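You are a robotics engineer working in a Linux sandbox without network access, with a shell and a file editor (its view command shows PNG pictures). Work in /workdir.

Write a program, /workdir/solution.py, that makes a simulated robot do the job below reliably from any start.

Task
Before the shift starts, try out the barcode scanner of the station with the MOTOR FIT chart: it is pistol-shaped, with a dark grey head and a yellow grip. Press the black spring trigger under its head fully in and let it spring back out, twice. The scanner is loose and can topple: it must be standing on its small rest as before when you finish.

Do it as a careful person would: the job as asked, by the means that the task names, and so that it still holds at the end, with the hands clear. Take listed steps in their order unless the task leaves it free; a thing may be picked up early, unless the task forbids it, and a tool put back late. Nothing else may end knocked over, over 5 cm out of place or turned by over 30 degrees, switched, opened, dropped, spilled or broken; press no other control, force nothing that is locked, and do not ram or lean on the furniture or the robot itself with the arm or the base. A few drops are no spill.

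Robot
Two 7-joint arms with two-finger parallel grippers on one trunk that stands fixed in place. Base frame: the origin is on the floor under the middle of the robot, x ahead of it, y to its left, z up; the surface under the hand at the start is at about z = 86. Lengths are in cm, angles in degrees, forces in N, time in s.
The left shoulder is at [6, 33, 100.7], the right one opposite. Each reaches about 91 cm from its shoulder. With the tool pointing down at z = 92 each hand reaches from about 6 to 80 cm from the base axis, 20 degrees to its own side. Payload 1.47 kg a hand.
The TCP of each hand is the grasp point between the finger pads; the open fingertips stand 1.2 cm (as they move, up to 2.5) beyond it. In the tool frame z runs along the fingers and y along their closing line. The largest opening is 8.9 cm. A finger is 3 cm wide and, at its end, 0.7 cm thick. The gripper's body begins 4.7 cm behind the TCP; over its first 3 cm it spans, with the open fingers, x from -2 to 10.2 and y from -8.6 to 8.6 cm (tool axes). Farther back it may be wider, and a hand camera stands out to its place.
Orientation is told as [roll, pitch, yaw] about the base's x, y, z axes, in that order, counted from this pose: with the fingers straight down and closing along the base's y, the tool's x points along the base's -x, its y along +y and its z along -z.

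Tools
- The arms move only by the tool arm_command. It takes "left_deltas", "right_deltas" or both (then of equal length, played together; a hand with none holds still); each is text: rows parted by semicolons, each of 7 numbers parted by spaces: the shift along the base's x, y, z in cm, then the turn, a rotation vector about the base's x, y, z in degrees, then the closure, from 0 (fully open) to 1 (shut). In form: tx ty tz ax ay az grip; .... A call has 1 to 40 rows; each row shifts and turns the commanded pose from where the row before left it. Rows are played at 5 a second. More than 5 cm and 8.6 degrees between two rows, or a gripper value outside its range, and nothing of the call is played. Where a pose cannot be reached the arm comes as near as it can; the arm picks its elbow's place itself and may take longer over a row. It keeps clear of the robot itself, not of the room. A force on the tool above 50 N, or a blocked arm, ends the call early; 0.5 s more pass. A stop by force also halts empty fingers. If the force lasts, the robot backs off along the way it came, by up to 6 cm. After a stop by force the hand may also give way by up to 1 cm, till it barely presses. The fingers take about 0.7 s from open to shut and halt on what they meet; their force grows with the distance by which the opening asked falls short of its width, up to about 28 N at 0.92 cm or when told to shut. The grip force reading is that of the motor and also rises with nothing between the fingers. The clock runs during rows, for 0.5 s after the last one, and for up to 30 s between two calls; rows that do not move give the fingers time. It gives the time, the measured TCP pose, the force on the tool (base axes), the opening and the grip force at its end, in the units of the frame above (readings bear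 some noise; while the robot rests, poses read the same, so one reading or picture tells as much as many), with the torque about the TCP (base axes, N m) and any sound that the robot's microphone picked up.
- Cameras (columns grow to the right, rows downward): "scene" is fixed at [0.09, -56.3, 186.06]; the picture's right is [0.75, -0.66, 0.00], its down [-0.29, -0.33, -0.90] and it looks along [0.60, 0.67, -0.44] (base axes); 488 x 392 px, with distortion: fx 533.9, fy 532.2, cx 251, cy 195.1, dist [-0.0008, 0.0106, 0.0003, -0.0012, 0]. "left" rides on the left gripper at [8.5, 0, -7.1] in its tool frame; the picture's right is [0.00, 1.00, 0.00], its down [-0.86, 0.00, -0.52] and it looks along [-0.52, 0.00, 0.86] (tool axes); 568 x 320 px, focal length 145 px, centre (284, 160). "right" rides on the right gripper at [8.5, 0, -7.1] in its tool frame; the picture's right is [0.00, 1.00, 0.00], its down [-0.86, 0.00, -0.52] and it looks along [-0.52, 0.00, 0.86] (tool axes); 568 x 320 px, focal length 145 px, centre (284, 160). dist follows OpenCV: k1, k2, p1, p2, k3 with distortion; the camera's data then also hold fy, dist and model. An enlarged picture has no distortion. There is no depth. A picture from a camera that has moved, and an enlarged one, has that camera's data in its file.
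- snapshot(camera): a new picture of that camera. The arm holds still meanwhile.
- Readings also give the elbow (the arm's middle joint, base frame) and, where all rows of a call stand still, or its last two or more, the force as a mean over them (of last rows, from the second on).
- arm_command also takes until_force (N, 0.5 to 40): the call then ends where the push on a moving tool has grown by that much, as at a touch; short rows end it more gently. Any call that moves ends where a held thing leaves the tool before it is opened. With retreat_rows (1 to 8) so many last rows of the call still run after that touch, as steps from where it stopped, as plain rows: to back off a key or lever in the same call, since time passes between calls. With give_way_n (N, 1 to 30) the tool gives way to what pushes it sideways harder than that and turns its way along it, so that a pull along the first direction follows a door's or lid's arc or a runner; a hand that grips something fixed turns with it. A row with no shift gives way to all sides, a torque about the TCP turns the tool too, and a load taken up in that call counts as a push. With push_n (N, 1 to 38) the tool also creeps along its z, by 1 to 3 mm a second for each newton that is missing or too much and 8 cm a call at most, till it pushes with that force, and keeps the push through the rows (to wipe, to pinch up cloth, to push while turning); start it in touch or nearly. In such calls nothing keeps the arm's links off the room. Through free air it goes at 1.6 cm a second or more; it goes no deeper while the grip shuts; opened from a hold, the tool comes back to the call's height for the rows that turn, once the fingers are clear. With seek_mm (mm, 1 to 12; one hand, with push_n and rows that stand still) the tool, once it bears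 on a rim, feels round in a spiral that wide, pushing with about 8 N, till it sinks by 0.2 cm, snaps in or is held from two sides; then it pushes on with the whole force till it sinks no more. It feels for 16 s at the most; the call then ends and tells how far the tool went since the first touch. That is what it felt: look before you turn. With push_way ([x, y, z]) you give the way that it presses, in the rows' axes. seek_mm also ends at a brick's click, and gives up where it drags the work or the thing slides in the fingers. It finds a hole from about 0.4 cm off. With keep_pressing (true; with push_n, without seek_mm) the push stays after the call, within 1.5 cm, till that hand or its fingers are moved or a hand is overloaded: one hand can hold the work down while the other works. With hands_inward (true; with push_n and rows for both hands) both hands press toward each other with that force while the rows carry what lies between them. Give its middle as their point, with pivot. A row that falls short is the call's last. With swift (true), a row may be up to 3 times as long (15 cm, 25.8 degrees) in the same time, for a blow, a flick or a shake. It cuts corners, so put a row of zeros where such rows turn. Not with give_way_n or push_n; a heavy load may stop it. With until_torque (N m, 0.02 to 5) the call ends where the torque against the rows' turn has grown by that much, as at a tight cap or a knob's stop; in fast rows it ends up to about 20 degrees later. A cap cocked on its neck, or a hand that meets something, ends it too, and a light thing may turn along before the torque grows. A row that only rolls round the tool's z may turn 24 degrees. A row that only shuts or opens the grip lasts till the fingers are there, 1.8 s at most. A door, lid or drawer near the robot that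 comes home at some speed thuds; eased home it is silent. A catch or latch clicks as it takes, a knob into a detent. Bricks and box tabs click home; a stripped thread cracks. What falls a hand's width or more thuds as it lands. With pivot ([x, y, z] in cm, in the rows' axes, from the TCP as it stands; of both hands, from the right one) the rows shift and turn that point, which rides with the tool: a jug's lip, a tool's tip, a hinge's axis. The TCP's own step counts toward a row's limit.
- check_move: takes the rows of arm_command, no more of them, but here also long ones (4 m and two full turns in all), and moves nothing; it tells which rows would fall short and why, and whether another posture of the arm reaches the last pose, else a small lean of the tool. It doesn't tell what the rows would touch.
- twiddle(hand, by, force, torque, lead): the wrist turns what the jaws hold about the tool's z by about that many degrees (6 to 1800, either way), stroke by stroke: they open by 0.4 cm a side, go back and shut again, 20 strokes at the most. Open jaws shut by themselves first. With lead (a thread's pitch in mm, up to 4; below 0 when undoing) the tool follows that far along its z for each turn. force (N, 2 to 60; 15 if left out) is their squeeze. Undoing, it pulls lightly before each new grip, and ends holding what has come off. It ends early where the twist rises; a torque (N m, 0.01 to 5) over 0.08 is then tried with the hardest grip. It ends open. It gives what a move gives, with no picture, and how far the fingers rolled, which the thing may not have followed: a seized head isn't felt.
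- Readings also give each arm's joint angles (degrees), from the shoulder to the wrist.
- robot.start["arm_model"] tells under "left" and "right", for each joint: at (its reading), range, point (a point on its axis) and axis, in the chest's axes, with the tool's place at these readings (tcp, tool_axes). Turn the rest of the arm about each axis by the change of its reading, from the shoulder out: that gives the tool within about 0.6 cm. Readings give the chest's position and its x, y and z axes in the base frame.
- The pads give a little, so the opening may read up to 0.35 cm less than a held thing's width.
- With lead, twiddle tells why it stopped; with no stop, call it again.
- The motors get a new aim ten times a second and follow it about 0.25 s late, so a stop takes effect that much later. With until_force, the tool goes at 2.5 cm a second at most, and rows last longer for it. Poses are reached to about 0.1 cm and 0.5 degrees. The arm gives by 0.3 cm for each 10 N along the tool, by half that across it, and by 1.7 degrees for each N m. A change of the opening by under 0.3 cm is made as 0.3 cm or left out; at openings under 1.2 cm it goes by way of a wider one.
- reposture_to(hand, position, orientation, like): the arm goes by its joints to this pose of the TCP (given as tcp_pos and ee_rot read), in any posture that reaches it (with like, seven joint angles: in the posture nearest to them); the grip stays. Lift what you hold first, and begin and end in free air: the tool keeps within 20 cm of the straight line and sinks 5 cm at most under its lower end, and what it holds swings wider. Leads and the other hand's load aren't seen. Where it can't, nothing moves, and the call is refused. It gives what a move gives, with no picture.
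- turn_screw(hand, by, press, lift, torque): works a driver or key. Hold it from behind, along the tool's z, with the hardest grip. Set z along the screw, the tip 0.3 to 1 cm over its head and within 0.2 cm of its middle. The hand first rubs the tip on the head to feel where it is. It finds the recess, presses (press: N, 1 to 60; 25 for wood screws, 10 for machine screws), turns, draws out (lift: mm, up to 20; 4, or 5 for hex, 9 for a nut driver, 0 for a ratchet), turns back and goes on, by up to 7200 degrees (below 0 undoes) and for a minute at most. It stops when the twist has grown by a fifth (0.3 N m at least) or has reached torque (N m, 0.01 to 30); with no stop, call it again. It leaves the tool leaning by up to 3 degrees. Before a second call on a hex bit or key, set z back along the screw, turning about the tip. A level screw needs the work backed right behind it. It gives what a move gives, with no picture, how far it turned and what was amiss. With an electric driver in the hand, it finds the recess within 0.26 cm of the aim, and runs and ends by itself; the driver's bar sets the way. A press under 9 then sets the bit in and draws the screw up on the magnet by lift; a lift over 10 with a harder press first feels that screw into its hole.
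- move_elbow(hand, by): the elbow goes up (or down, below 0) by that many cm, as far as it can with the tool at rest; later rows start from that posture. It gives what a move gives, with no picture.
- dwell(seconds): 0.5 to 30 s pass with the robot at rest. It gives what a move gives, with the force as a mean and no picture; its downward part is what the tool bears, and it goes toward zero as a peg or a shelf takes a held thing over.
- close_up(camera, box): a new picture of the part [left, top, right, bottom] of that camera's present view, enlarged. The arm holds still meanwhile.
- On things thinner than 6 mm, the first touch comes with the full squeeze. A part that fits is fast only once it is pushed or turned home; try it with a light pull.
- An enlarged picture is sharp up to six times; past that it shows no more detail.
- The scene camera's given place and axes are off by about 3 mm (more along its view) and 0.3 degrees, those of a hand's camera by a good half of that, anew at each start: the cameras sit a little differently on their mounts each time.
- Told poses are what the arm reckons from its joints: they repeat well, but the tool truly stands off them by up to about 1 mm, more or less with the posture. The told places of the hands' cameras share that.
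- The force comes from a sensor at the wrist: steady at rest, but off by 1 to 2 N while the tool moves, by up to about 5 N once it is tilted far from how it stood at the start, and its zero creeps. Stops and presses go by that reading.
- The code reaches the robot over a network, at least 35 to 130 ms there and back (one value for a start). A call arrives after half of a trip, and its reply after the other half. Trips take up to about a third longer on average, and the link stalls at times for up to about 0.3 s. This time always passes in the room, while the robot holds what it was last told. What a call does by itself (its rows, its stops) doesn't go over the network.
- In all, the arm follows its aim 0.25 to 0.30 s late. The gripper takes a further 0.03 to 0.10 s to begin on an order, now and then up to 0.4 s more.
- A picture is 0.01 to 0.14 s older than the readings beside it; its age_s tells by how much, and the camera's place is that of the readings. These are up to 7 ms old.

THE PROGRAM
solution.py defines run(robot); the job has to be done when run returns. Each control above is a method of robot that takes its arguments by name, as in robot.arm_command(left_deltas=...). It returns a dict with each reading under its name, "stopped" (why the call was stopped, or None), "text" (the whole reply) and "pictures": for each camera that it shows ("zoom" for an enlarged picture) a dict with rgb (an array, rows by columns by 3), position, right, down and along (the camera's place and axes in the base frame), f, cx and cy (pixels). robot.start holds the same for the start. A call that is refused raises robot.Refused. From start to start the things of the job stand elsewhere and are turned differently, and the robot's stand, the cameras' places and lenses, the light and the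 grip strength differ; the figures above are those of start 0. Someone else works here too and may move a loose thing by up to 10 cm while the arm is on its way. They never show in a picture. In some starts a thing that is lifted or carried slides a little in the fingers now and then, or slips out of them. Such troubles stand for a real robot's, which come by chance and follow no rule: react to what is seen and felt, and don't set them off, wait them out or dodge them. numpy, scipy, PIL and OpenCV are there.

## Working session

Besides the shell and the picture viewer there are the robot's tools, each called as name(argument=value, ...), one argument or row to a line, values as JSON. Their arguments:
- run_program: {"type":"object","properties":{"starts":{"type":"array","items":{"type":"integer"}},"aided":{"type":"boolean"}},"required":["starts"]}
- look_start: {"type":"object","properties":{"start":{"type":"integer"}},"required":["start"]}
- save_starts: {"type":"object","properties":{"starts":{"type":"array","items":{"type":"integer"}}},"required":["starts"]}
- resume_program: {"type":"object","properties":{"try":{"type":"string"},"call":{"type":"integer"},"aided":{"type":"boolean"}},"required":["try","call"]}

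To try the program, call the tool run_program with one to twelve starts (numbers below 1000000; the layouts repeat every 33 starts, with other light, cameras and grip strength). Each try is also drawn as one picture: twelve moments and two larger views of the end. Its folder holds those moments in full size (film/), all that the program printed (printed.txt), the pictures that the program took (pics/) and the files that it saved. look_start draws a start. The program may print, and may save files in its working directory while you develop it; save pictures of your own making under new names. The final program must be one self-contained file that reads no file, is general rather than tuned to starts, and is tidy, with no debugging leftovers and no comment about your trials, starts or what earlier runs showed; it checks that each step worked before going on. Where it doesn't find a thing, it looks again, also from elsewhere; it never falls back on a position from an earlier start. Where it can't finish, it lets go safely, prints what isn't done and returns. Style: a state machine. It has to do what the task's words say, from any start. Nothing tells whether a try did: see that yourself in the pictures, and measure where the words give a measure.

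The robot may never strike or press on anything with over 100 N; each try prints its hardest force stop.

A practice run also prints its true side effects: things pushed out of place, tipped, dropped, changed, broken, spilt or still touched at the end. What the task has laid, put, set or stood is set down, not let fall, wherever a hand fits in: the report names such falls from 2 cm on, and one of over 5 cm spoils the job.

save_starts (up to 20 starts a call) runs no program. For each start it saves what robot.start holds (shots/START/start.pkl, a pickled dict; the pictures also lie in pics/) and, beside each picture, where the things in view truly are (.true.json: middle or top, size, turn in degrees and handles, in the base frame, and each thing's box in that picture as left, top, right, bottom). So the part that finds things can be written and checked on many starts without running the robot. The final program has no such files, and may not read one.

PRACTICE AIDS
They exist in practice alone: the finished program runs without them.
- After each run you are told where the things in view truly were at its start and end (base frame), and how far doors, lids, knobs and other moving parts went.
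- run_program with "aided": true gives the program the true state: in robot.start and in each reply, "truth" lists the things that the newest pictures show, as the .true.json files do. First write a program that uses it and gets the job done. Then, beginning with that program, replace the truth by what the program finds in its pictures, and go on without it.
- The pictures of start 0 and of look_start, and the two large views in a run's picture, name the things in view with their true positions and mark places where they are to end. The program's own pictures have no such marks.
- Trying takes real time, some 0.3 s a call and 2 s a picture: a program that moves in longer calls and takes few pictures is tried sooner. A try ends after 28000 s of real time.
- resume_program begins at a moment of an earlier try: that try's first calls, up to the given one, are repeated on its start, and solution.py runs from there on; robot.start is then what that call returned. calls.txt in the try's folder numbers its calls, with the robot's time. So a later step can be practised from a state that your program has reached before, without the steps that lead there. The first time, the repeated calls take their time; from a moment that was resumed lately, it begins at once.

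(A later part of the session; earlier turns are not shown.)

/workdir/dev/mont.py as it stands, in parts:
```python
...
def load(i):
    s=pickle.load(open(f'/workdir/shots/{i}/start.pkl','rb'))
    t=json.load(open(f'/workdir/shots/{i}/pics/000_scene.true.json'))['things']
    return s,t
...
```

View /workdir/dev/m.png

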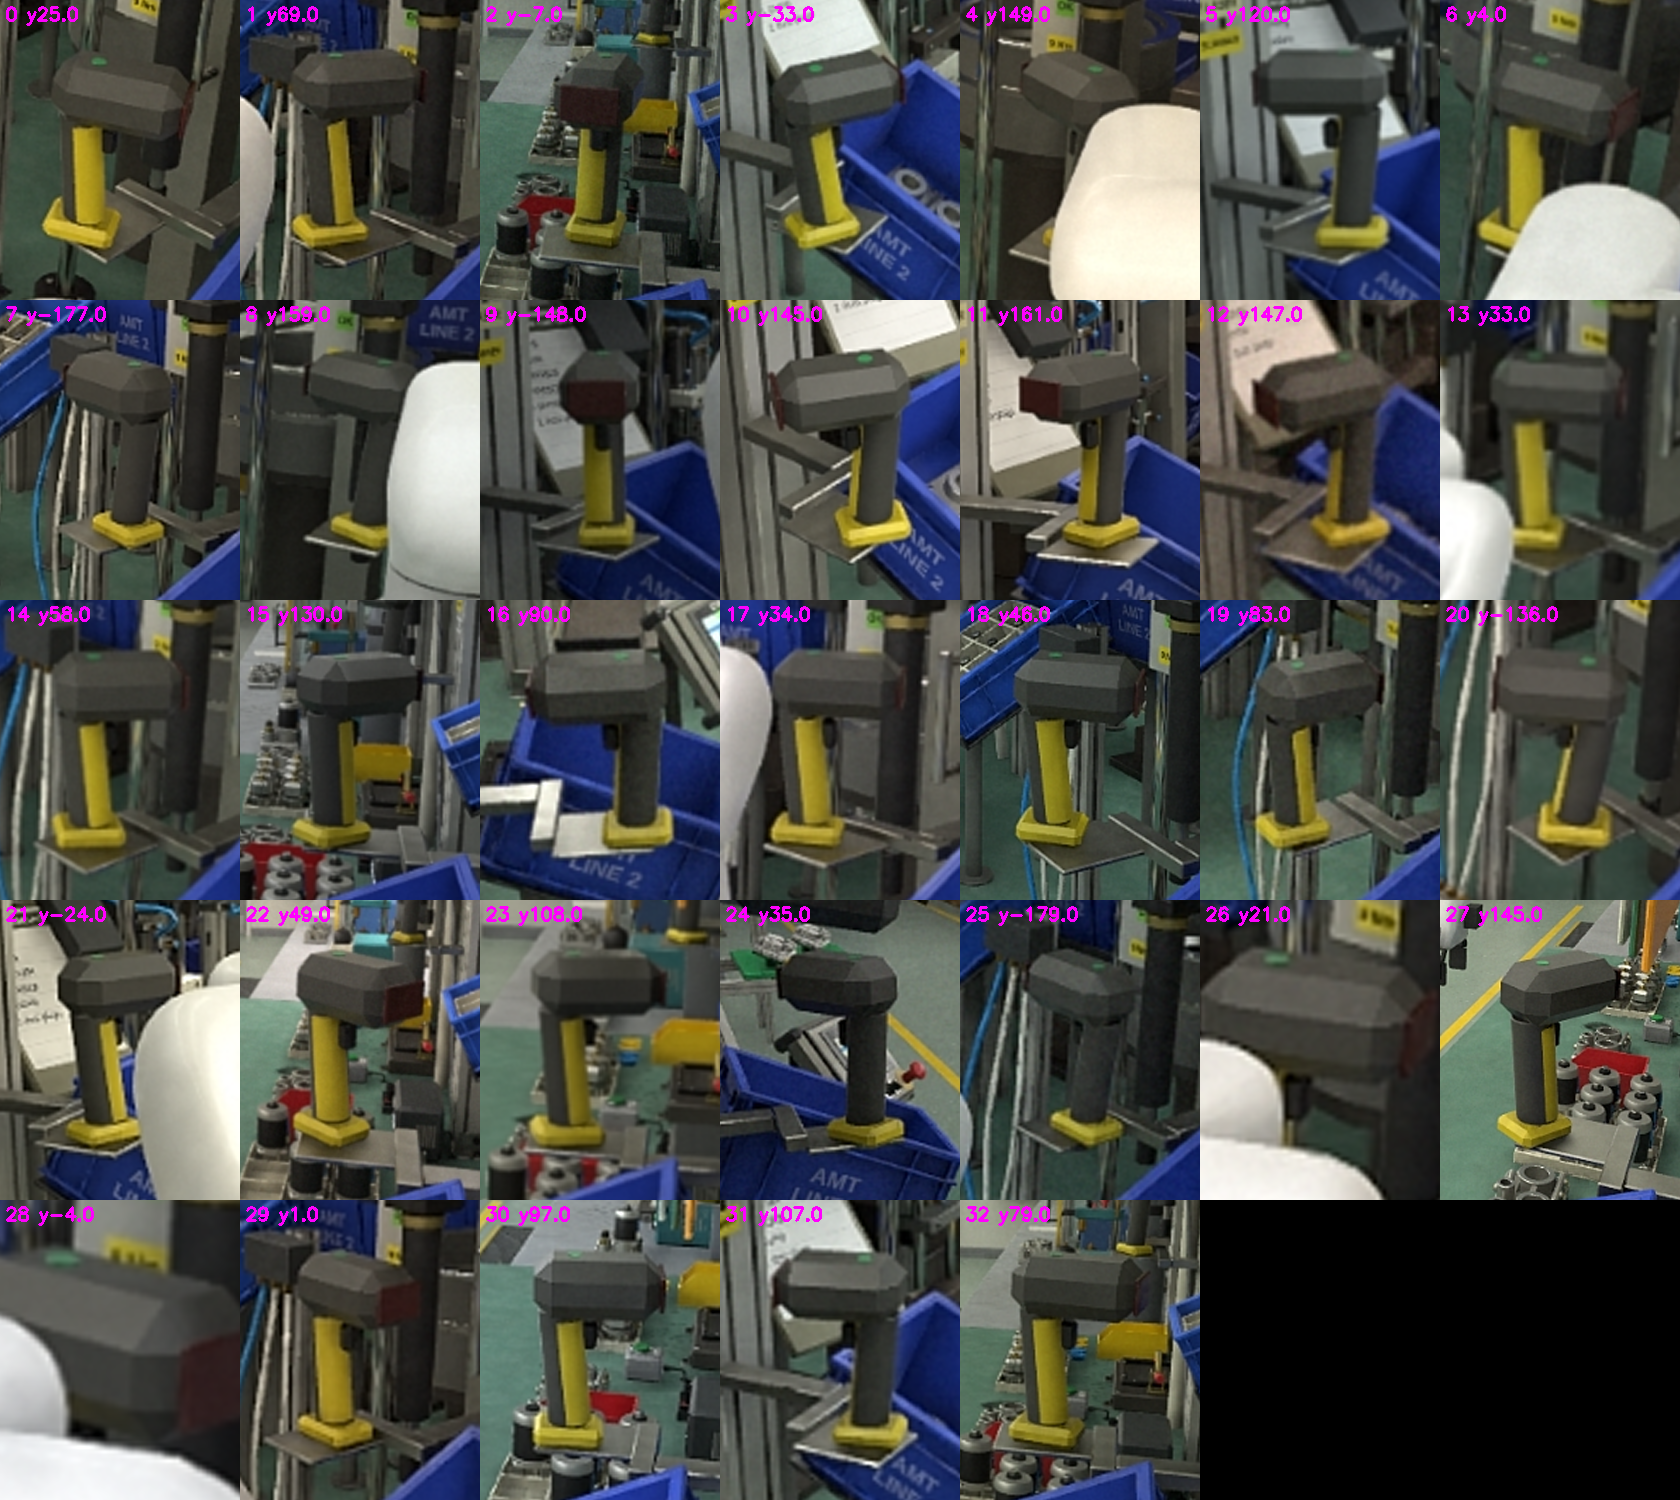

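```bash
cd /workdir; cat > dev/base.py <<'E'
import pickle
import numpy as np, cv2
from scipy.spatial.transform import Rotation as Rot
R0=np.diag([-1.,1.,-1.])
def rot_of(rpy): return Rot.from_euler('xyz',rpy,degrees=True).as_matrix()@R0
def rpy_of(R): return Rot.from_matrix(R@R0).as_euler('xyz',degrees=True)
def unit(v): v=np.asarray(v,float); return v/np.linalg.norm(v)
def pose(rd,h): return np.array(rd[h+'_tcp_pos'],float), rot_of(rd[h+'_ee_rot'])
def rows_to(p0,Ra,p1,Rb,g,step=4.0,ang=7.5):
    rv=Rot.from_matrix(Rb@Ra.T).as_rotvec(degrees=True); d=np.asarray(p1)-p0
    n=max(1,int(np.ceil(max(np.linalg.norm(d)/step,np.linalg.norm(rv)/ang))))
    return [list(d/n)+list(rv/n)+[g]]*n
def txt(rows): return '; '.join(' '.join(f'{v:.4f}' for v in r) for r in rows)
def tool_R(az,el,up):
    a,e=np.radians(az),np.radians(el)
    z=np.array([np.cos(a)*np.cos(e),np.sin(a)*np.cos(e),np.sin(e)])
    y=np.array([-np.sin(a),np.cos(a),0.])*(-1 if up else 1)
    return np.column_stack([np.cross(y,z),y,z])
def project(c,P):
    d=np.atleast_2d(P)-c['position']; z=d@c['along']
    return np.c_[c['cx']+c['f']*(d@c['right'])/z, c['cy']+c.get('fy',c['f'])*(d@c['down'])/z]
def box_for(c,P,half):
    uv=project(c,P)[0]; r=half*c['f']/((P-c['position'])@c['along'])
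    return [int(uv[0]-r),int(uv[1]-r),int(uv[0]+r),int(uv[1]+r)]
E
cat dev/base.py > solution.py; cat >> solution.py <<'E'
def run(robot):
    rd=robot.start
    T=[t for t in rd['truth'] if t['name']=='barcode scanner'][0]
    C=np.array(T['centre'])
    out=[]
    z=robot.close_up(camera='scene',box=box_for(rd['pictures']['scene'],C,11)); out.append(z['pictures']['zoom']); print(z['text'])
    for h,p,az,el in [('left',[42,15,133],-35,-25),('right',[40,-20,135],15,-25),('left',[45,5,135],-30,-10),('left',[52,22,138],-55,-20)]:
        p0,Ra=pose(rd,h)
        rows=rows_to(p0,Ra,p,tool_R(az,el,False),0)
        print(robot.check_move(**{h+'_deltas':txt(rows)}))
        rd=robot.arm_command(**{h+'_deltas':txt(rows)})
        print(rd['text'], list(rd['pictures']), list(rd))
        s=robot.snapshot(camera=h); c=s['pictures'][h]; out.append(c)
        z=robot.close_up(camera=h,box=box_for(c,C,11)); out.append(z['pictures']['zoom'])
        print({k:(v if k!='rgb' else v.shape) for k,v in out[-1].items()})
    pickle.dump(out,open('views.pkl','wb'))
E
```

```text
(no output)
```

run_program(
  starts=[0],
  aided=true,
)

```text
start 0: the program ran to its end; ended at 9 s after 17 calls; force stops 0; side effects: none; picture: runs/004_start0/film.png
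truly, at the start (base frame, cm): motor station scanner trigger middle [68.1, -10.3, 136.1], slid to -0.0 (shut 0.0, open 0.4); barcode scanner middle [68.3, -10.8, 134.6], turned 25.0 degrees; parts crate middle [70.2, -29.2, 118.0], turned -90.0 degrees; pump cover middle [70.6, -25.5, 113.0], turned -90.0 degrees; rusty valve with a torn seal middle [51.0, 21.0, 88.1], turned -60.0 degrees; actuator housing middle [56.0, 33.0, 88.5], turned -88.0 degrees; non-return valve middle [53.4, 14.2, 88.5], turned 17.0 degrees; pump cover middle [76.1, -32.9, 115.5], turned -90.0 degrees; pump cover middle [76.1, -25.5, 115.5], turned -90.0 degrees
truly, at the end (base frame, cm): motor station scanner trigger middle [68.1, -10.3, 136.1], slid to -0.0 (shut 0.0, open 0.4); barcode scanner middle [68.3, -10.8, 134.6], turned 25.0 degrees; motor station emergency stop middle [73.9, 34.3, 156.7], slid to -0.0 (shut 0.0, open 0.8); motor station reset button middle [76.0, 40.4, 157.1], slid to -0.0 (shut 0.0, open 0.4); parts crate middle [70.2, -29.2, 118.0], turned -90.0 degrees; motor station mode switch middle [75.1, 44.0, 156.9], turned to 0.0 degrees (shut 0.0, open 90.0); pump cover middle [70.6, -25.5, 113.0], turned -90.0 degrees; pump cover middle [70.6, -32.9, 113.0], turned -90.0 degrees; pump cover middle [76.1, -25.5, 115.5], turned -90.0 degrees; pump cover middle [76.1, -32.9, 115.5], turned -90.0 degrees; motor station nutrunner middle [91.7, 5.0, 143.9], slid to -0.0 (shut 0.0, open 21.0)
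truly, parts that move: motor station scanner trigger slides from 0 (shut) to 4 (open) mm: -0 at the start, -0 to -0 on the way, -0 at the end; motor station emergency stop slides from 0 (shut) to 8 (open) mm: -0 at the start, -0 to -0 on the way, -0 at the end; motor station reset button slides from 0 (shut) to 4 (open) mm: -0 at the start, -0 to -0 on the way, -0 at the end; motor station mode switch turns from 0 (shut) to 90 (open) degrees: 0 at the start, 0 to 0 on the way, 0 at the end; motor station nutrunner slides from 0 (shut) to 210 (open) mm: -0 at the start, -0 to -0 on the way, -0 at the end
n reach': '', 'truth': [{'name': 'motor station scanner trigger', 'centre': [68.1, -10.3, 136.1], 'handles': [[68.4, -10.9, 136.1]], 'moves': 'slides', 'axis': [-0.42, 0.91, 0.0], 'now': -0.0, 'shut_open': [0.0, 0.4]}, {'name': 'barcode scanner', 'centre': [68.3, -10.8, 134.6], 'size': [6.2, 10.5, 16.5], 'yaw': 25.0, 'tilt': 0, 'foot_top_z': [126.4, 142.9]}, {'name': 'parts crate', 'centre': [70.2, -29.2, 118.0], 'size': [20.0, 24.0, 13.0], 'yaw': -90.0, 'tilt': 25, 'foot_top_z': [107.0, 129.0]}, {'name': 'pump cover', 'centre': [70.6, -25.5, 113.0], 'size': [7.0, 6.0, 2.4], 'yaw': -90.0, 'tilt': 25, 'foot_top_z': [110.6, 115.3]}, {'name': 'pump cover', 'centre': [70.6, -32.9, 113.0], 'size': [7.0, 6.0, 2.4], 'yaw': -90.0, 'tilt': 25, 'foot_top_z': [110.6, 115.3]}, {'name': 'pump cover', 'centre': [76.1, -25.5, 115.5], 'size': [7.0, 6.0, 2.4], 'yaw': -90.0, 'tilt': 25, 'foot_top_z': [113.2, 117.9]}, {'name': 'pump cover', 'centre': [76.1, -32.9, 115.5], 'size': [7.0, 6.0, 2.4], 'yaw': -90.0, 'tilt': 25, 'foot_top_z': [113.2, 117.9]}], 'pictures': {}}
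time: 9.1
left_tcp_pos: [51.95, 21.89, 137.88]
left_ee_rot: [0.3, -70.4, -55.3]
left_wrist_force: [3.0, -0.1, -0.7]
left_ft_torque: [-0.08, 0.12, -0.33]
left_width: 8.88
left_grip_force: 0.0
left_joint angles: [123.1, -82.4, -31.1, 100.3, -68.7, 74.1, -175.4]
left_elbow: [23.81, 55.32, 108.99]
right_tcp_pos: [40.03, -19.95, 135.06]
right_ee_rot: [0.2, -65.1, 14.7]
right_wrist_force: [-0.5, 0.5, 0.5]
right_ft_torque: [-0.05, 0.03, -0.1]
right_width: 8.88
right_grip_force: 0.0
right_joint angles: [60.7, -56.0, -13.5, 124.9, -49.9, 55.7, -140.3]
right_elbow: [-3.39, -52.29, 121.29]
left joints allow a turn about the tool's z of: [0.0, -360.0]
chest position: [0.01, 0.0, 100.7]
chest axes: [[1.0, -0.0001, -0.0001], [0.0001, 1.0, 0.0], [0.0001, 0.0, 1.0]] [] ['stopped', 'text', 'time', 'left_tcp_pos', 'left_ee_rot', 'left_wrist_force', 'left_ft_torque', 'left_width', 'left_grip_force', 'left_joint angles', 'left_elbow', 'right_tcp_pos', 'right_ee_rot', 'right_wrist_force', 'right_ft_torque', 'right_width', 'right_grip_force', 'right_joint angles', 'right_elbow', "left joints allow a turn about the tool's z of", 'chest position', 'chest axes', 'truth', 'pictures']
{'position': array([ 46.47,  29.74, 132.16]), 'right': array([ 0.8181,  0.5752, -0.0029]), 'down': array([-0.1113,  0.1632,  0.9803]), 'along': array([ 0.5643, -0.8016,  0.1975]), 'f': 652.1, 'cx': 365.1, 'cy': 256.9, 'age_s': 0.056, 'rgb': (320, 568, 3)}
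```

```bash
cd /workdir; ls runs runs/004_start0 runs/004_start0/pics; head -c 1500 runs/004_start0/printed.txt; cat > dev/show.py <<'E'
import pickle,sys,numpy as np,cv2
v=pickle.load(open(sys.argv[1],'rb'))
n=int(sys.argv[2]) if len(sys.argv)>2 else 3
ims=[]
for i,c in enumerate(v):
    im=c['rgb']; k=min(568/im.shape[1],320/im.shape[0]); im=cv2.resize(im,None,fx=k,fy=k,interpolation=cv2.INTER_AREA)
    o=np.zeros((320,568,3),np.uint8); o[:im.shape[0],:im.shape[1]]=im[:320,:568]
    cv2.putText(o,str(i),(5,20),0,0.7,(255,0,255),2); ims.append(o)
while len(ims)%n: ims.append(np.zeros_like(ims[0]))
m=np.vstack([np.hstack(ims[r*n:r*n+n]) for r in range(len(ims)//n)])
cv2.imwrite('/workdir/dev/m.png',m[...,::-1])
E
python3 dev/show.py runs/004_start0/views.pkl
```

```text
runs:
002_start1
004_start0

runs/004_start0:
calls.txt
film
film.png
pics
printed.txt
solution.py
views.pkl

runs/004_start0/pics:
000_left.json
000_left.png
000_right.json
000_right.png
000_scene.json
000_scene.png
001_zoom.json
001_zoom.png
004_left.json
004_left.png
005_zoom.json
005_zoom.png
009_right.json
009_right.png
010_zoom.json
010_zoom.png
013_left.json
013_left.png
014_zoom.json
014_zoom.png
017_left.json
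017_left.png
018_zoom.json
018_zoom.png
3.12 times; it has an f, cx and cy of its own
{'stopped': None, 'text': 'every row is in reach', 'every row is in reach': '', 'truth': [{'name': 'motor station scanner trigger', 'centre': [68.1, -10.3, 136.1], 'handles': [[68.4, -10.9, 136.1]], 'moves': 'slides', 'axis': [-0.42, 0.91, 0.0], 'now': -0.0, 'shut_open': [0.0, 0.4]}, {'name': 'barcode scanner', 'centre': [68.3, -10.8, 134.6], 'size': [6.2, 10.5, 16.5], 'yaw': 25.0, 'tilt': 0, 'foot_top_z': [126.4, 142.9]}, {'name': 'parts crate', 'centre': [70.2, -29.2, 118.0], 'size': [20.0, 24.0, 13.0], 'yaw': -90.0, 'tilt': 25, 'foot_top_z': [107.0, 129.0]}, {'name': 'pump cover', 'centre': [70.6, -25.5, 113.0], 'size': [7.0, 6.0, 2.4], 'yaw': -90.0, 'tilt': 25, 'foot_top_z': [110.6, 115.3]}, {'name': 'rusty valve with a torn seal', 'centre': [51.0, 21.0, 88.1], 'size': [2.3, 2.0, 4.3], 'yaw': -60.0, 'tilt': 0, 'foot_top_z': [86.0, 90.3]}, {'name': 'actuator housing', 'centre': [56.0, 33.0, 88.5], 'size': [17.0, 11.0, 5.0], 'yaw': -88.0, 'tilt': 0, 'foot_top_z': [86.0, 91.0]}, {'name': 'non-return valve', 'centre': [53.4, 14.2, 88.5], 'size': [2.3, 2.0, 4.3], 'yaw': 17.0, 'tilt': 0, 'foot_top_z': [86.4, 90.7]}, {'name': 'pump cover', 'centre': [76.1, -32.9, 115.5], 'size': [7.0, 6.0, 2.4], 'yaw': -90.0, 'tilt': 25, 'foot_top_z': [113.2, 117.9]}, {'name': 'pump cover', 'centre': [76.1, -25.5, 115.5], 'size': [7.0, 6.0, 2.4], 'yaw': -90.0, 'tilt': 25, 'foot_top_z': [113.2, 117.9]}], 'pictures': {}}
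time: 2.9
left_tcp_pos: [42.04,
```

View /workdir/dev/m.png

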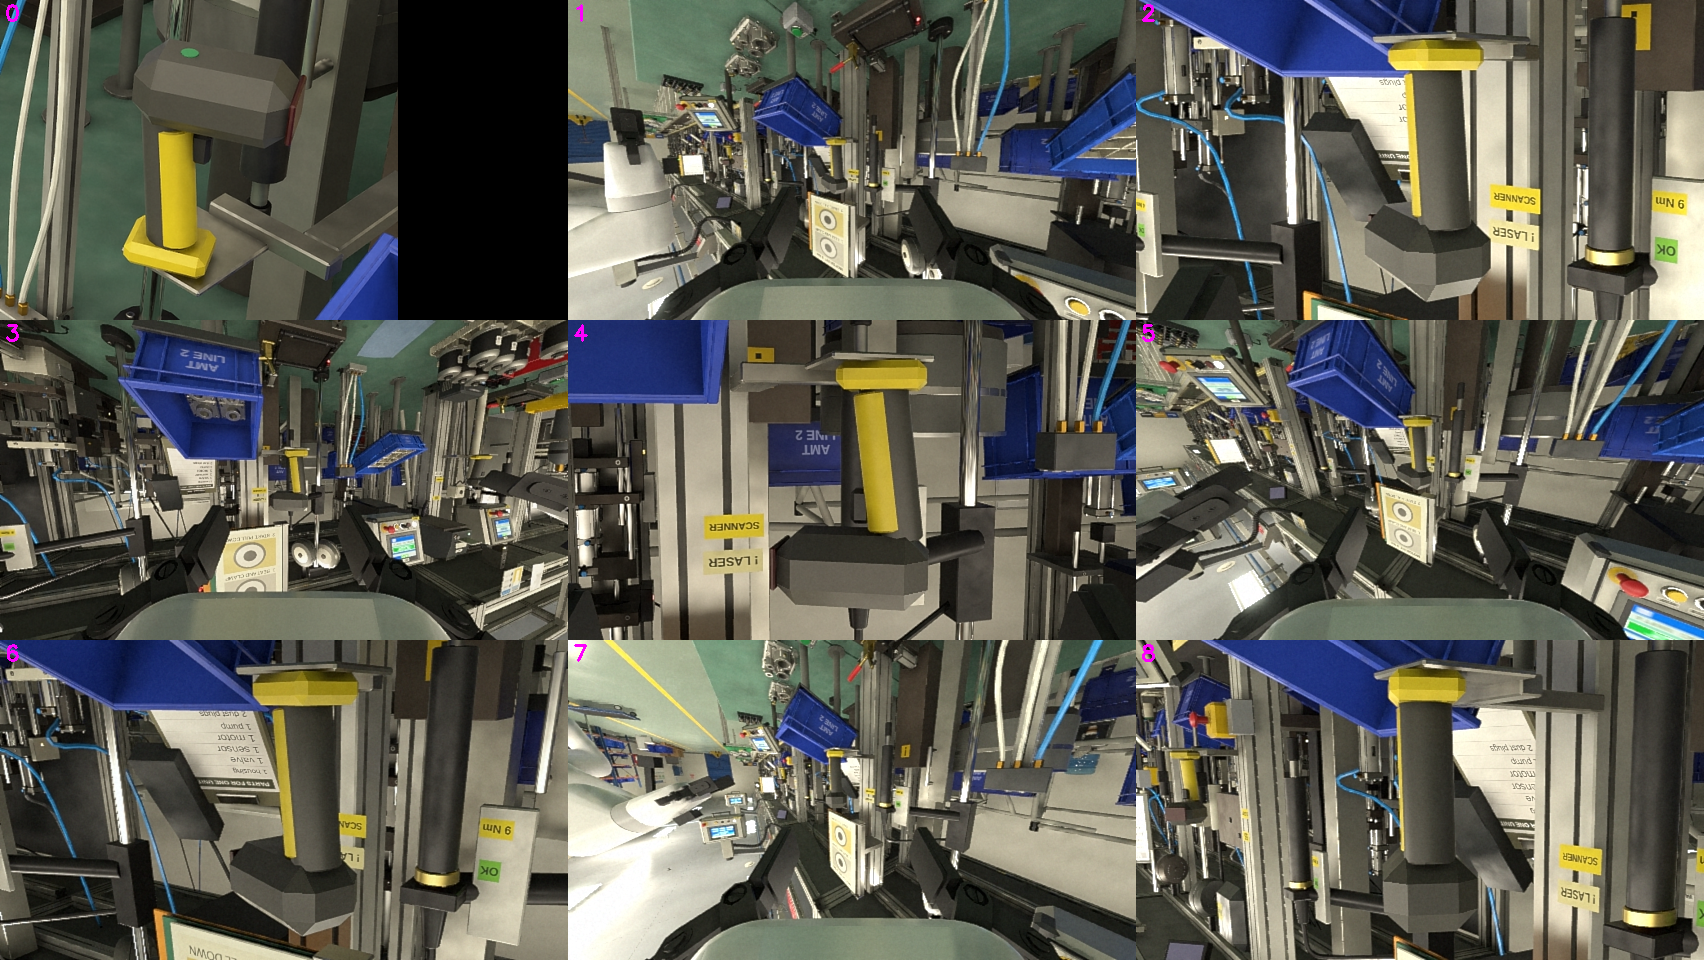

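```bash
cd /workdir; cat dev/base.py > solution.py; cat >> solution.py <<'E'
def run(robot):
    rd=robot.start
    T=[t for t in rd['truth'] if t['name']=='barcode scanner'][0]
    C=np.array(T['centre'])
    out=[]
    def cu(cam,c,P,half):
        z=robot.close_up(camera=cam,box=box_for(c,P,half)); z=z['pictures']['zoom']; z['src']=cam; out.append(z)
    cu('scene',rd['pictures']['scene'],C,10)
    home={h:pose(rd,h) for h in('left','right')}
    for h,az,d,dz,el in [('left',-45,22,3,-20),('left',-10,15,3,-25),('left',None,0,0,0),('right',30,22,8,-25),('right',5,15,3,-25)]:
        p0,Ra=pose(rd,h)
        if az is None: p,Rb=home[h]
        else: p=C+[-d*np.cos(np.radians(az)),-d*np.sin(np.radians(az)),dz]; Rb=tool_R(az,el,False)
        rd=robot.arm_command(**{h+'_deltas':txt(rows_to(p0,Ra,p,Rb,0))})
        print(rd['stopped'],rd[h+'_tcp_pos'],p,rd[h+'_joint angles'])
        if az is None: continue
        s=robot.snapshot(camera=h); c=s['pictures'][h]; c['src']=h+'wide'; out.append(c)
        cu(h,c,C,9.5)
    pickle.dump(out,open('views.pkl','wb'))
    pickle.dump(robot.start['truth'],open('truth.pkl','wb'))
E
```

```text
(no output)
```

run_program(
  starts=[2,7,16],
  aided=true,
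)

```text
start 2: the program ran to its end; ended at 13 s after 14 calls; force stops 0; side effects: none; picture: runs/005_start2/film.png
truly, at the start (base frame, cm): motor station scanner trigger middle [65.1, -13.9, 136.1], slid to -0.0 (shut 0.0, open 0.4); barcode scanner middle [65.0, -14.5, 134.6], turned -7.0 degrees; parts crate middle [65.2, -34.2, 118.0], turned -90.0 degrees; actuator housing middle [51.0, 28.0, 88.5], turned -88.0 degrees; rusty valve with a torn seal middle [46.0, 16.0, 88.1], turned -60.0 degrees; pump motor middle [57.2, 46.1, 92.7], turned -81.0 degrees; motor station start button middle [60.6, -28.5, 91.6], slid to -0.0 (shut 0.0, open 0.4); job card middle [50.0, -22.0, 86.0], turned -85.0 degrees; pump motor middle [57.2, 54.0, 92.7], turned -82.0 degrees; non-return valve middle [48.4, 9.2, 88.5], turned 17.0 degrees; pump motor middle [49.1, 62.0, 92.7], turned -77.0 degrees
truly, at the end (base frame, cm): motor station scanner trigger middle [65.1, -13.9, 136.1], slid to -0.0 (shut 0.0, open 0.4); barcode scanner middle [65.0, -14.5, 134.6], turned -7.0 degrees; parts crate middle [65.2, -34.2, 118.0], turned -90.0 degrees; pump cover middle [65.6, -30.5, 113.0], turned -90.0 degrees; pump cover middle [71.1, -30.5, 115.5], turned -90.0 degrees; front instruction leaf middle [71.2, -26.4, 166.0], turned to 0.0 degrees (shut 0.0, open 95.0); pump cover middle [60.2, -37.9, 110.4], turned -90.0 degrees; pump cover middle [65.6, -37.9, 113.0], turned -90.0 degrees; middle instruction leaf middle [72.1, -28.1, 166.0], turned to 0.0 degrees (shut 0.0, open 91.0); pump cover middle [71.1, -37.9, 115.5], turned -90.0 degrees; back instruction leaf middle [73.0, -29.8, 166.0], turned to 0.0 degrees (shut 0.0, open 87.0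); actuator housing middle [51.0, 28.0, 88.5], turned -88.0 degrees; motor station nutrunner middle [86.7, 0.0, 143.9], slid to -0.0 (shut 0.0, open 21.0); pump motor middle [57.2, 46.1, 92.7], turned -81.0 degrees; pump motor middle [57.2, 54.0, 92.7], turned -82.0 degrees; pump motor middle [49.1, 62.0, 92.7], turned -77.0 degrees
truly, parts that move: motor station scanner trigger slides from 0 (shut) to 4 (open) mm: -0 at the start, -0 to -0 on the way, -0 at the end; motor station start button slides from 0 (shut) to 4 (open) mm: -0 at the start, -0 to -0 on the way, -0 at the end; motor station nutrunner slides from 0 (shut) to 210 (open) mm: -0 at the start, -0 to -0 on the way, -0 at the end; motor station emergency stop slides from 0 (shut) to 8 (open) mm: -0 at the start, -0 to -0 on the way, -0 at the end; front instruction leaf turns from 0 (shut) to 95 (open) degrees: 0 at the start, 0 to 0 on the way, 0 at the end; middle instruction leaf turns from 0 (shut) to 91 (open) degrees: 0 at the start, 0 to 0 on the way, 0 at the end; back instruction leaf turns from 0 (shut) to 87 (open) degrees: 0 at the start, 0 to 0 on the way, 0 at the end
None [49.39, 1.1, 137.72] [ 49.44365081   1.05634919 137.6       ] [118.7, -48.2, -48.2, 103.1, -67.6, 45.8, -148.4]
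None [50.31, -11.89, 137.49] [ 50.2278837  -11.89527733 137.6       ] [115.3, 16.7, -74.2, 72.1, -26.4, 51.3, -133.2]
None [32.73, 32.9, 123.12] [ 32.75  33.   123.01] [103.4, -58.9, -30.8, 94.8, -37.6, 133.3, -121.5]
None [45.83, -25.46, 142.62] [ 45.94744112 -25.5        142.6       ] [75.5, -52.7, -28.9, 103.3, -39.5, 58.7, -168.9]
None [50.09, -15.86, 137.73] [ 50.05707953 -15.80733614 137.6       ] [58.4, -32.0, -17.6, 107.5, -52.4, 51.8, -132.5]

start 7: the program ran to its end; ended at 14 s after 14 calls; force stops 0; side effects: none; picture: runs/005_start7/film.png
truly, at the start (base frame, cm): motor station scanner trigger middle [65.0, -10.2, 136.1], slid to -0.0 (shut 0.0, open 0.4); barcode scanner middle [65.0, -9.6, 134.6], turned -177.0 degrees; pump cover middle [60.2, -32.9, 110.4], turned -90.0 degrees; pump cover middle [60.2, -25.5, 110.4], turned -90.0 degrees; parts crate middle [65.2, -29.2, 118.0], turned -90.0 degrees; pump cover middle [65.6, -32.9, 113.0], turned -90.0 degrees; pump cover middle [65.6, -25.5, 113.0], turned -90.0 degrees; rusty valve with a torn seal middle [46.0, 21.0, 88.1], turned -60.0 degrees; pump cover middle [71.1, -32.9, 115.5], turned -90.0 degrees; actuator housing middle [51.0, 33.0, 88.5], turned -88.0 degrees; pump cover middle [71.1, -25.5, 115.5], turned -90.0 degrees; non-return valve middle [48.4, 14.2, 88.5], turned 17.0 degrees; pump motor middle [57.2, 51.1, 92.7], turned -81.0 degrees; motor station start button middle [60.6, -23.5, 91.6], slid to -0.0 (shut 0.0, open 0.4); non-return valve middle [52.0, 14.2, 88.5], turned -169.0 degrees; non-return valve middle [48.4, 10.6, 88.5], turned -4.0 degrees
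truly, at the end (base frame, cm): motor station scanner trigger middle [65.0, -10.2, 136.1], slid to -0.0 (shut 0.0, open 0.4); barcode scanner middle [65.0, -9.6, 134.6], turned -177.0 degrees; parts crate middle [65.2, -29.2, 118.0], turned -90.0 degrees; pump cover middle [60.2, -25.5, 110.4], turned -90.0 degrees; pump cover middle [65.6, -25.5, 113.0], turned -90.0 degrees; pump cover middle [71.1, -25.5, 115.5], turned -90.0 degrees; pump cover middle [60.2, -32.9, 110.4], turned -90.0 degrees; pump cover middle [65.6, -32.9, 113.0], turned -90.0 degrees; front instruction leaf middle [71.2, -21.4, 166.0], turned to 0.0 degrees (shut 0.0, open 95.0); pump cover middle [71.1, -32.9, 115.5], turned -90.0 degrees; middle instruction leaf middle [72.1, -23.1, 166.0], turned to 0.0 degrees (shut 0.0, open 91.0); rusty valve with a torn seal middle [46.0, 21.0, 88.1], turned -60.0 degrees; back instruction leaf middle [73.0, -24.7, 166.0], turned to 0.0 degrees (shut 0.0, open 87.0); actuator housing middle [51.0, 33.0, 88.5], turned -88.0 degrees; motor station nutrunner middle [86.7, 5.0, 143.9], slid to -0.0 (shut 0.0, open 21.0); non-return valve middle [48.4, 14.2, 88.5], turned 17.0 degrees
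truly, parts that move: motor station scanner trigger slides from 0 (shut) to 4 (open) mm: -0 at the start, -0 to -0 on the way, -0 at the end; motor station start button slides from 0 (shut) to 4 (open) mm: -0 at the start, -0 to -0 on the way, -0 at the end; motor station nutrunner slides from 0 (shut) to 210 (open) mm: -0 at the start, -0 to -0 on the way, -0 at the end; motor station emergency stop slides from 0 (shut) to 8 (open) mm: -0 at the start, -0 to -0 on the way, -0 at the end; front instruction leaf turns from 0 (shut) to 95 (open) degrees: 0 at the start, 0 to 0 on the way, 0 at the end; middle instruction leaf turns from 0 (shut) to 91 (open) degrees: 0 at the start, 0 to 0 on the way, 0 at the end; back instruction leaf turns from 0 (shut) to 87 (open) degrees: 0 at the start, 0 to 0 on the way, 0 at the end
None [49.47, 6.03, 137.62] [ 49.44365081   5.95634919 137.6       ] [115.5, -56.2, -44.1, 106.6, -68.7, 49.9, -151.7]
None [50.2, -7.06, 137.64] [ 50.2278837   -6.99527733 137.6       ] [123.9, -3.7, -66.0, 80.1, -54.6, 58.7, -122.6]
None [32.67, 32.94, 122.96] [ 32.7   33.   122.91] [99.5, -57.5, -31.4, 95.9, -36.1, 131.1, -124.6]
None [46.02, -20.5, 142.63] [ 45.94744112 -20.6        142.6       ] [75.3, -47.4, -27.8, 103.5, -38.7, 55.4, -164.9]
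None [50.01, -10.91, 137.56] [ 50.05707953 -10.90733614 137.6       ] [58.4, -26.1, -14.1, 103.8, -52.6, 52.9, -128.6]

start 16: the program ran to its end; ended at 14 s after 14 calls; force stops 0; side effects: none; picture: runs/005_start16/film.png
truly, at the start (base frame, cm): motor station scanner trigger middle [63.5, -8.2, 136.1], slid to -0.0 (shut 0.0, open 0.4); barcode scanner middle [64.1, -8.2, 134.6], turned 90.0 degrees; parts crate middle [65.2, -29.2, 118.0], turned -90.0 degrees; rusty valve with a torn seal middle [46.0, 21.0, 88.1], turned -60.0 degrees; actuator housing middle [51.0, 33.0, 88.5], turned -88.0 degrees; non-return valve middle [48.4, 14.2, 88.5], turned 17.0 degrees; pump motor middle [57.2, 51.1, 92.7], turned -81.0 degrees; motor station start button middle [60.6, -23.5, 91.6], slid to -0.0 (shut 0.0, open 0.4); non-return valve middle [52.0, 14.2, 88.5], turned -169.0 degrees; non-return valve middle [48.4, 10.6, 88.5], turned -4.0 degrees; job card middle [50.0, -17.0, 86.0], turned -85.0 degrees; actuator housing middle [57.0, -45.0, 88.5], turned -90.0 degrees
truly, at the end (base frame, cm): motor station scanner trigger middle [63.5, -8.2, 136.1], slid to -0.0 (shut 0.0, open 0.4); barcode scanner middle [64.1, -8.2, 134.6], turned 90.0 degrees; parts crate middle [65.2, -29.2, 118.0], turned -90.0 degrees; pump cover middle [65.6, -25.5, 113.0], turned -90.0 degrees; pump cover middle [71.1, -25.5, 115.5], turned -90.0 degrees; front instruction leaf middle [71.2, -21.4, 166.0], turned to 0.0 degrees (shut 0.0, open 95.0); pump cover middle [60.2, -32.9, 110.4], turned -90.0 degrees; pump cover middle [65.6, -32.9, 113.0], turned -90.0 degrees; middle instruction leaf middle [72.1, -23.1, 166.0], turned to 0.0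 degrees (shut 0.0, open 91.0); pump cover middle [71.1, -32.9, 115.5], turned -90.0 degrees; back instruction leaf middle [73.0, -24.7, 166.0], turned to 0.0 degrees (shut 0.0, open 87.0); motor station nutrunner middle [86.7, 5.0, 143.9], slid to -0.0 (shut 0.0, open 21.0); non-return valve middle [48.4, 10.6, 88.5], turned -4.0 degrees
truly, parts that move: motor station scanner trigger slides from 0 (shut) to 4 (open) mm: -0 at the start, -0 to -0 on the way, -0 at the end; motor station start button slides from 0 (shut) to 4 (open) mm: -0 at the start, -0 to -0 on the way, -0 at the end; motor station nutrunner slides from 0 (shut) to 210 (open) mm: -0 at the start, -0 to -0 on the way, -0 at the end; motor station emergency stop slides from 0 (shut) to 8 (open) mm: -0 at the start, -0 to -0 on the way, -0 at the end; motor station reset button slides from 0 (shut) to 4 (open) mm: -0 at the start, -0 to -0 on the way, -0 at the end; front instruction leaf turns from 0 (shut) to 95 (open) degrees: 0 at the start, 0 to 0 on the way, 0 at the end; middle instruction leaf turns from 0 (shut) to 91 (open) degrees: 0 at the start, 0 to 0 on the way, 0 at the end; back instruction leaf turns from 0 (shut) to 87 (open) degrees: 0 at the start, 0 to 0 on the way, 0 at the end
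None [48.49, 7.38, 137.61] [ 48.54365081   7.35634919 137.6       ] [114.4, -58.8, -41.6, 108.4, -69.3, 52.3, -151.7]
None [49.35, -5.58, 137.61] [ 49.3278837   -5.59527733 137.6       ] [120.1, -10.0, -56.6, 83.6, -62.3, 62.8, -119.4]
None [32.66, 33.01, 122.92] [ 32.71  33.04 122.94] [98.6, -57.2, -31.7, 95.9, -35.6, 130.6, -125.2]
None [45.01, -19.06, 142.69] [ 45.04744112 -19.2        142.6       ] [74.8, -47.0, -26.0, 104.3, -39.1, 55.2, -162.6]
None [49.18, -9.62, 137.66] [ 49.15707953  -9.50733614 137.6       ] [58.5, -25.3, -12.3, 103.0, -52.6, 54.5, -127.5]
```

```bash
cd /workdir; cat > dev/show2.py <<'E'
import pickle,sys,numpy as np,cv2
from base import *
ims=[]
for r in ['005_start2','005_start7','005_start16']:
    v=pickle.load(open(f'/workdir/runs/{r}/views.pkl','rb'))
    T=[t for t in pickle.load(open(f'/workdir/runs/{r}/truth.pkl','rb')) if t['name']=='barcode scanner'][0]
    row=[]
    for c in v:
        if 'wide' in c['src']: continue
        uv=project(c,np.array(T['centre']))[0]; k=440/(19*c['f']/((np.array(T['centre'])-c['position'])@c['along']))
        if c['down'][2]>0: k=-k
        M=np.array([[k,0,170-k*uv[0]],[0,k,220-k*uv[1]]])
        im=cv2.warpAffine(c['rgb'],M,(340,440),flags=cv2.INTER_CUBIC)
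        im=(255*(im/255.)**0.7).astype(np.uint8)
        row.append(im)
    ims.append(np.hstack(row))
cv2.imwrite('/workdir/dev/m.png',np.vstack(ims)[...,::-1])
E
cd dev; python3 show2.py
```

```text
(no output)
```

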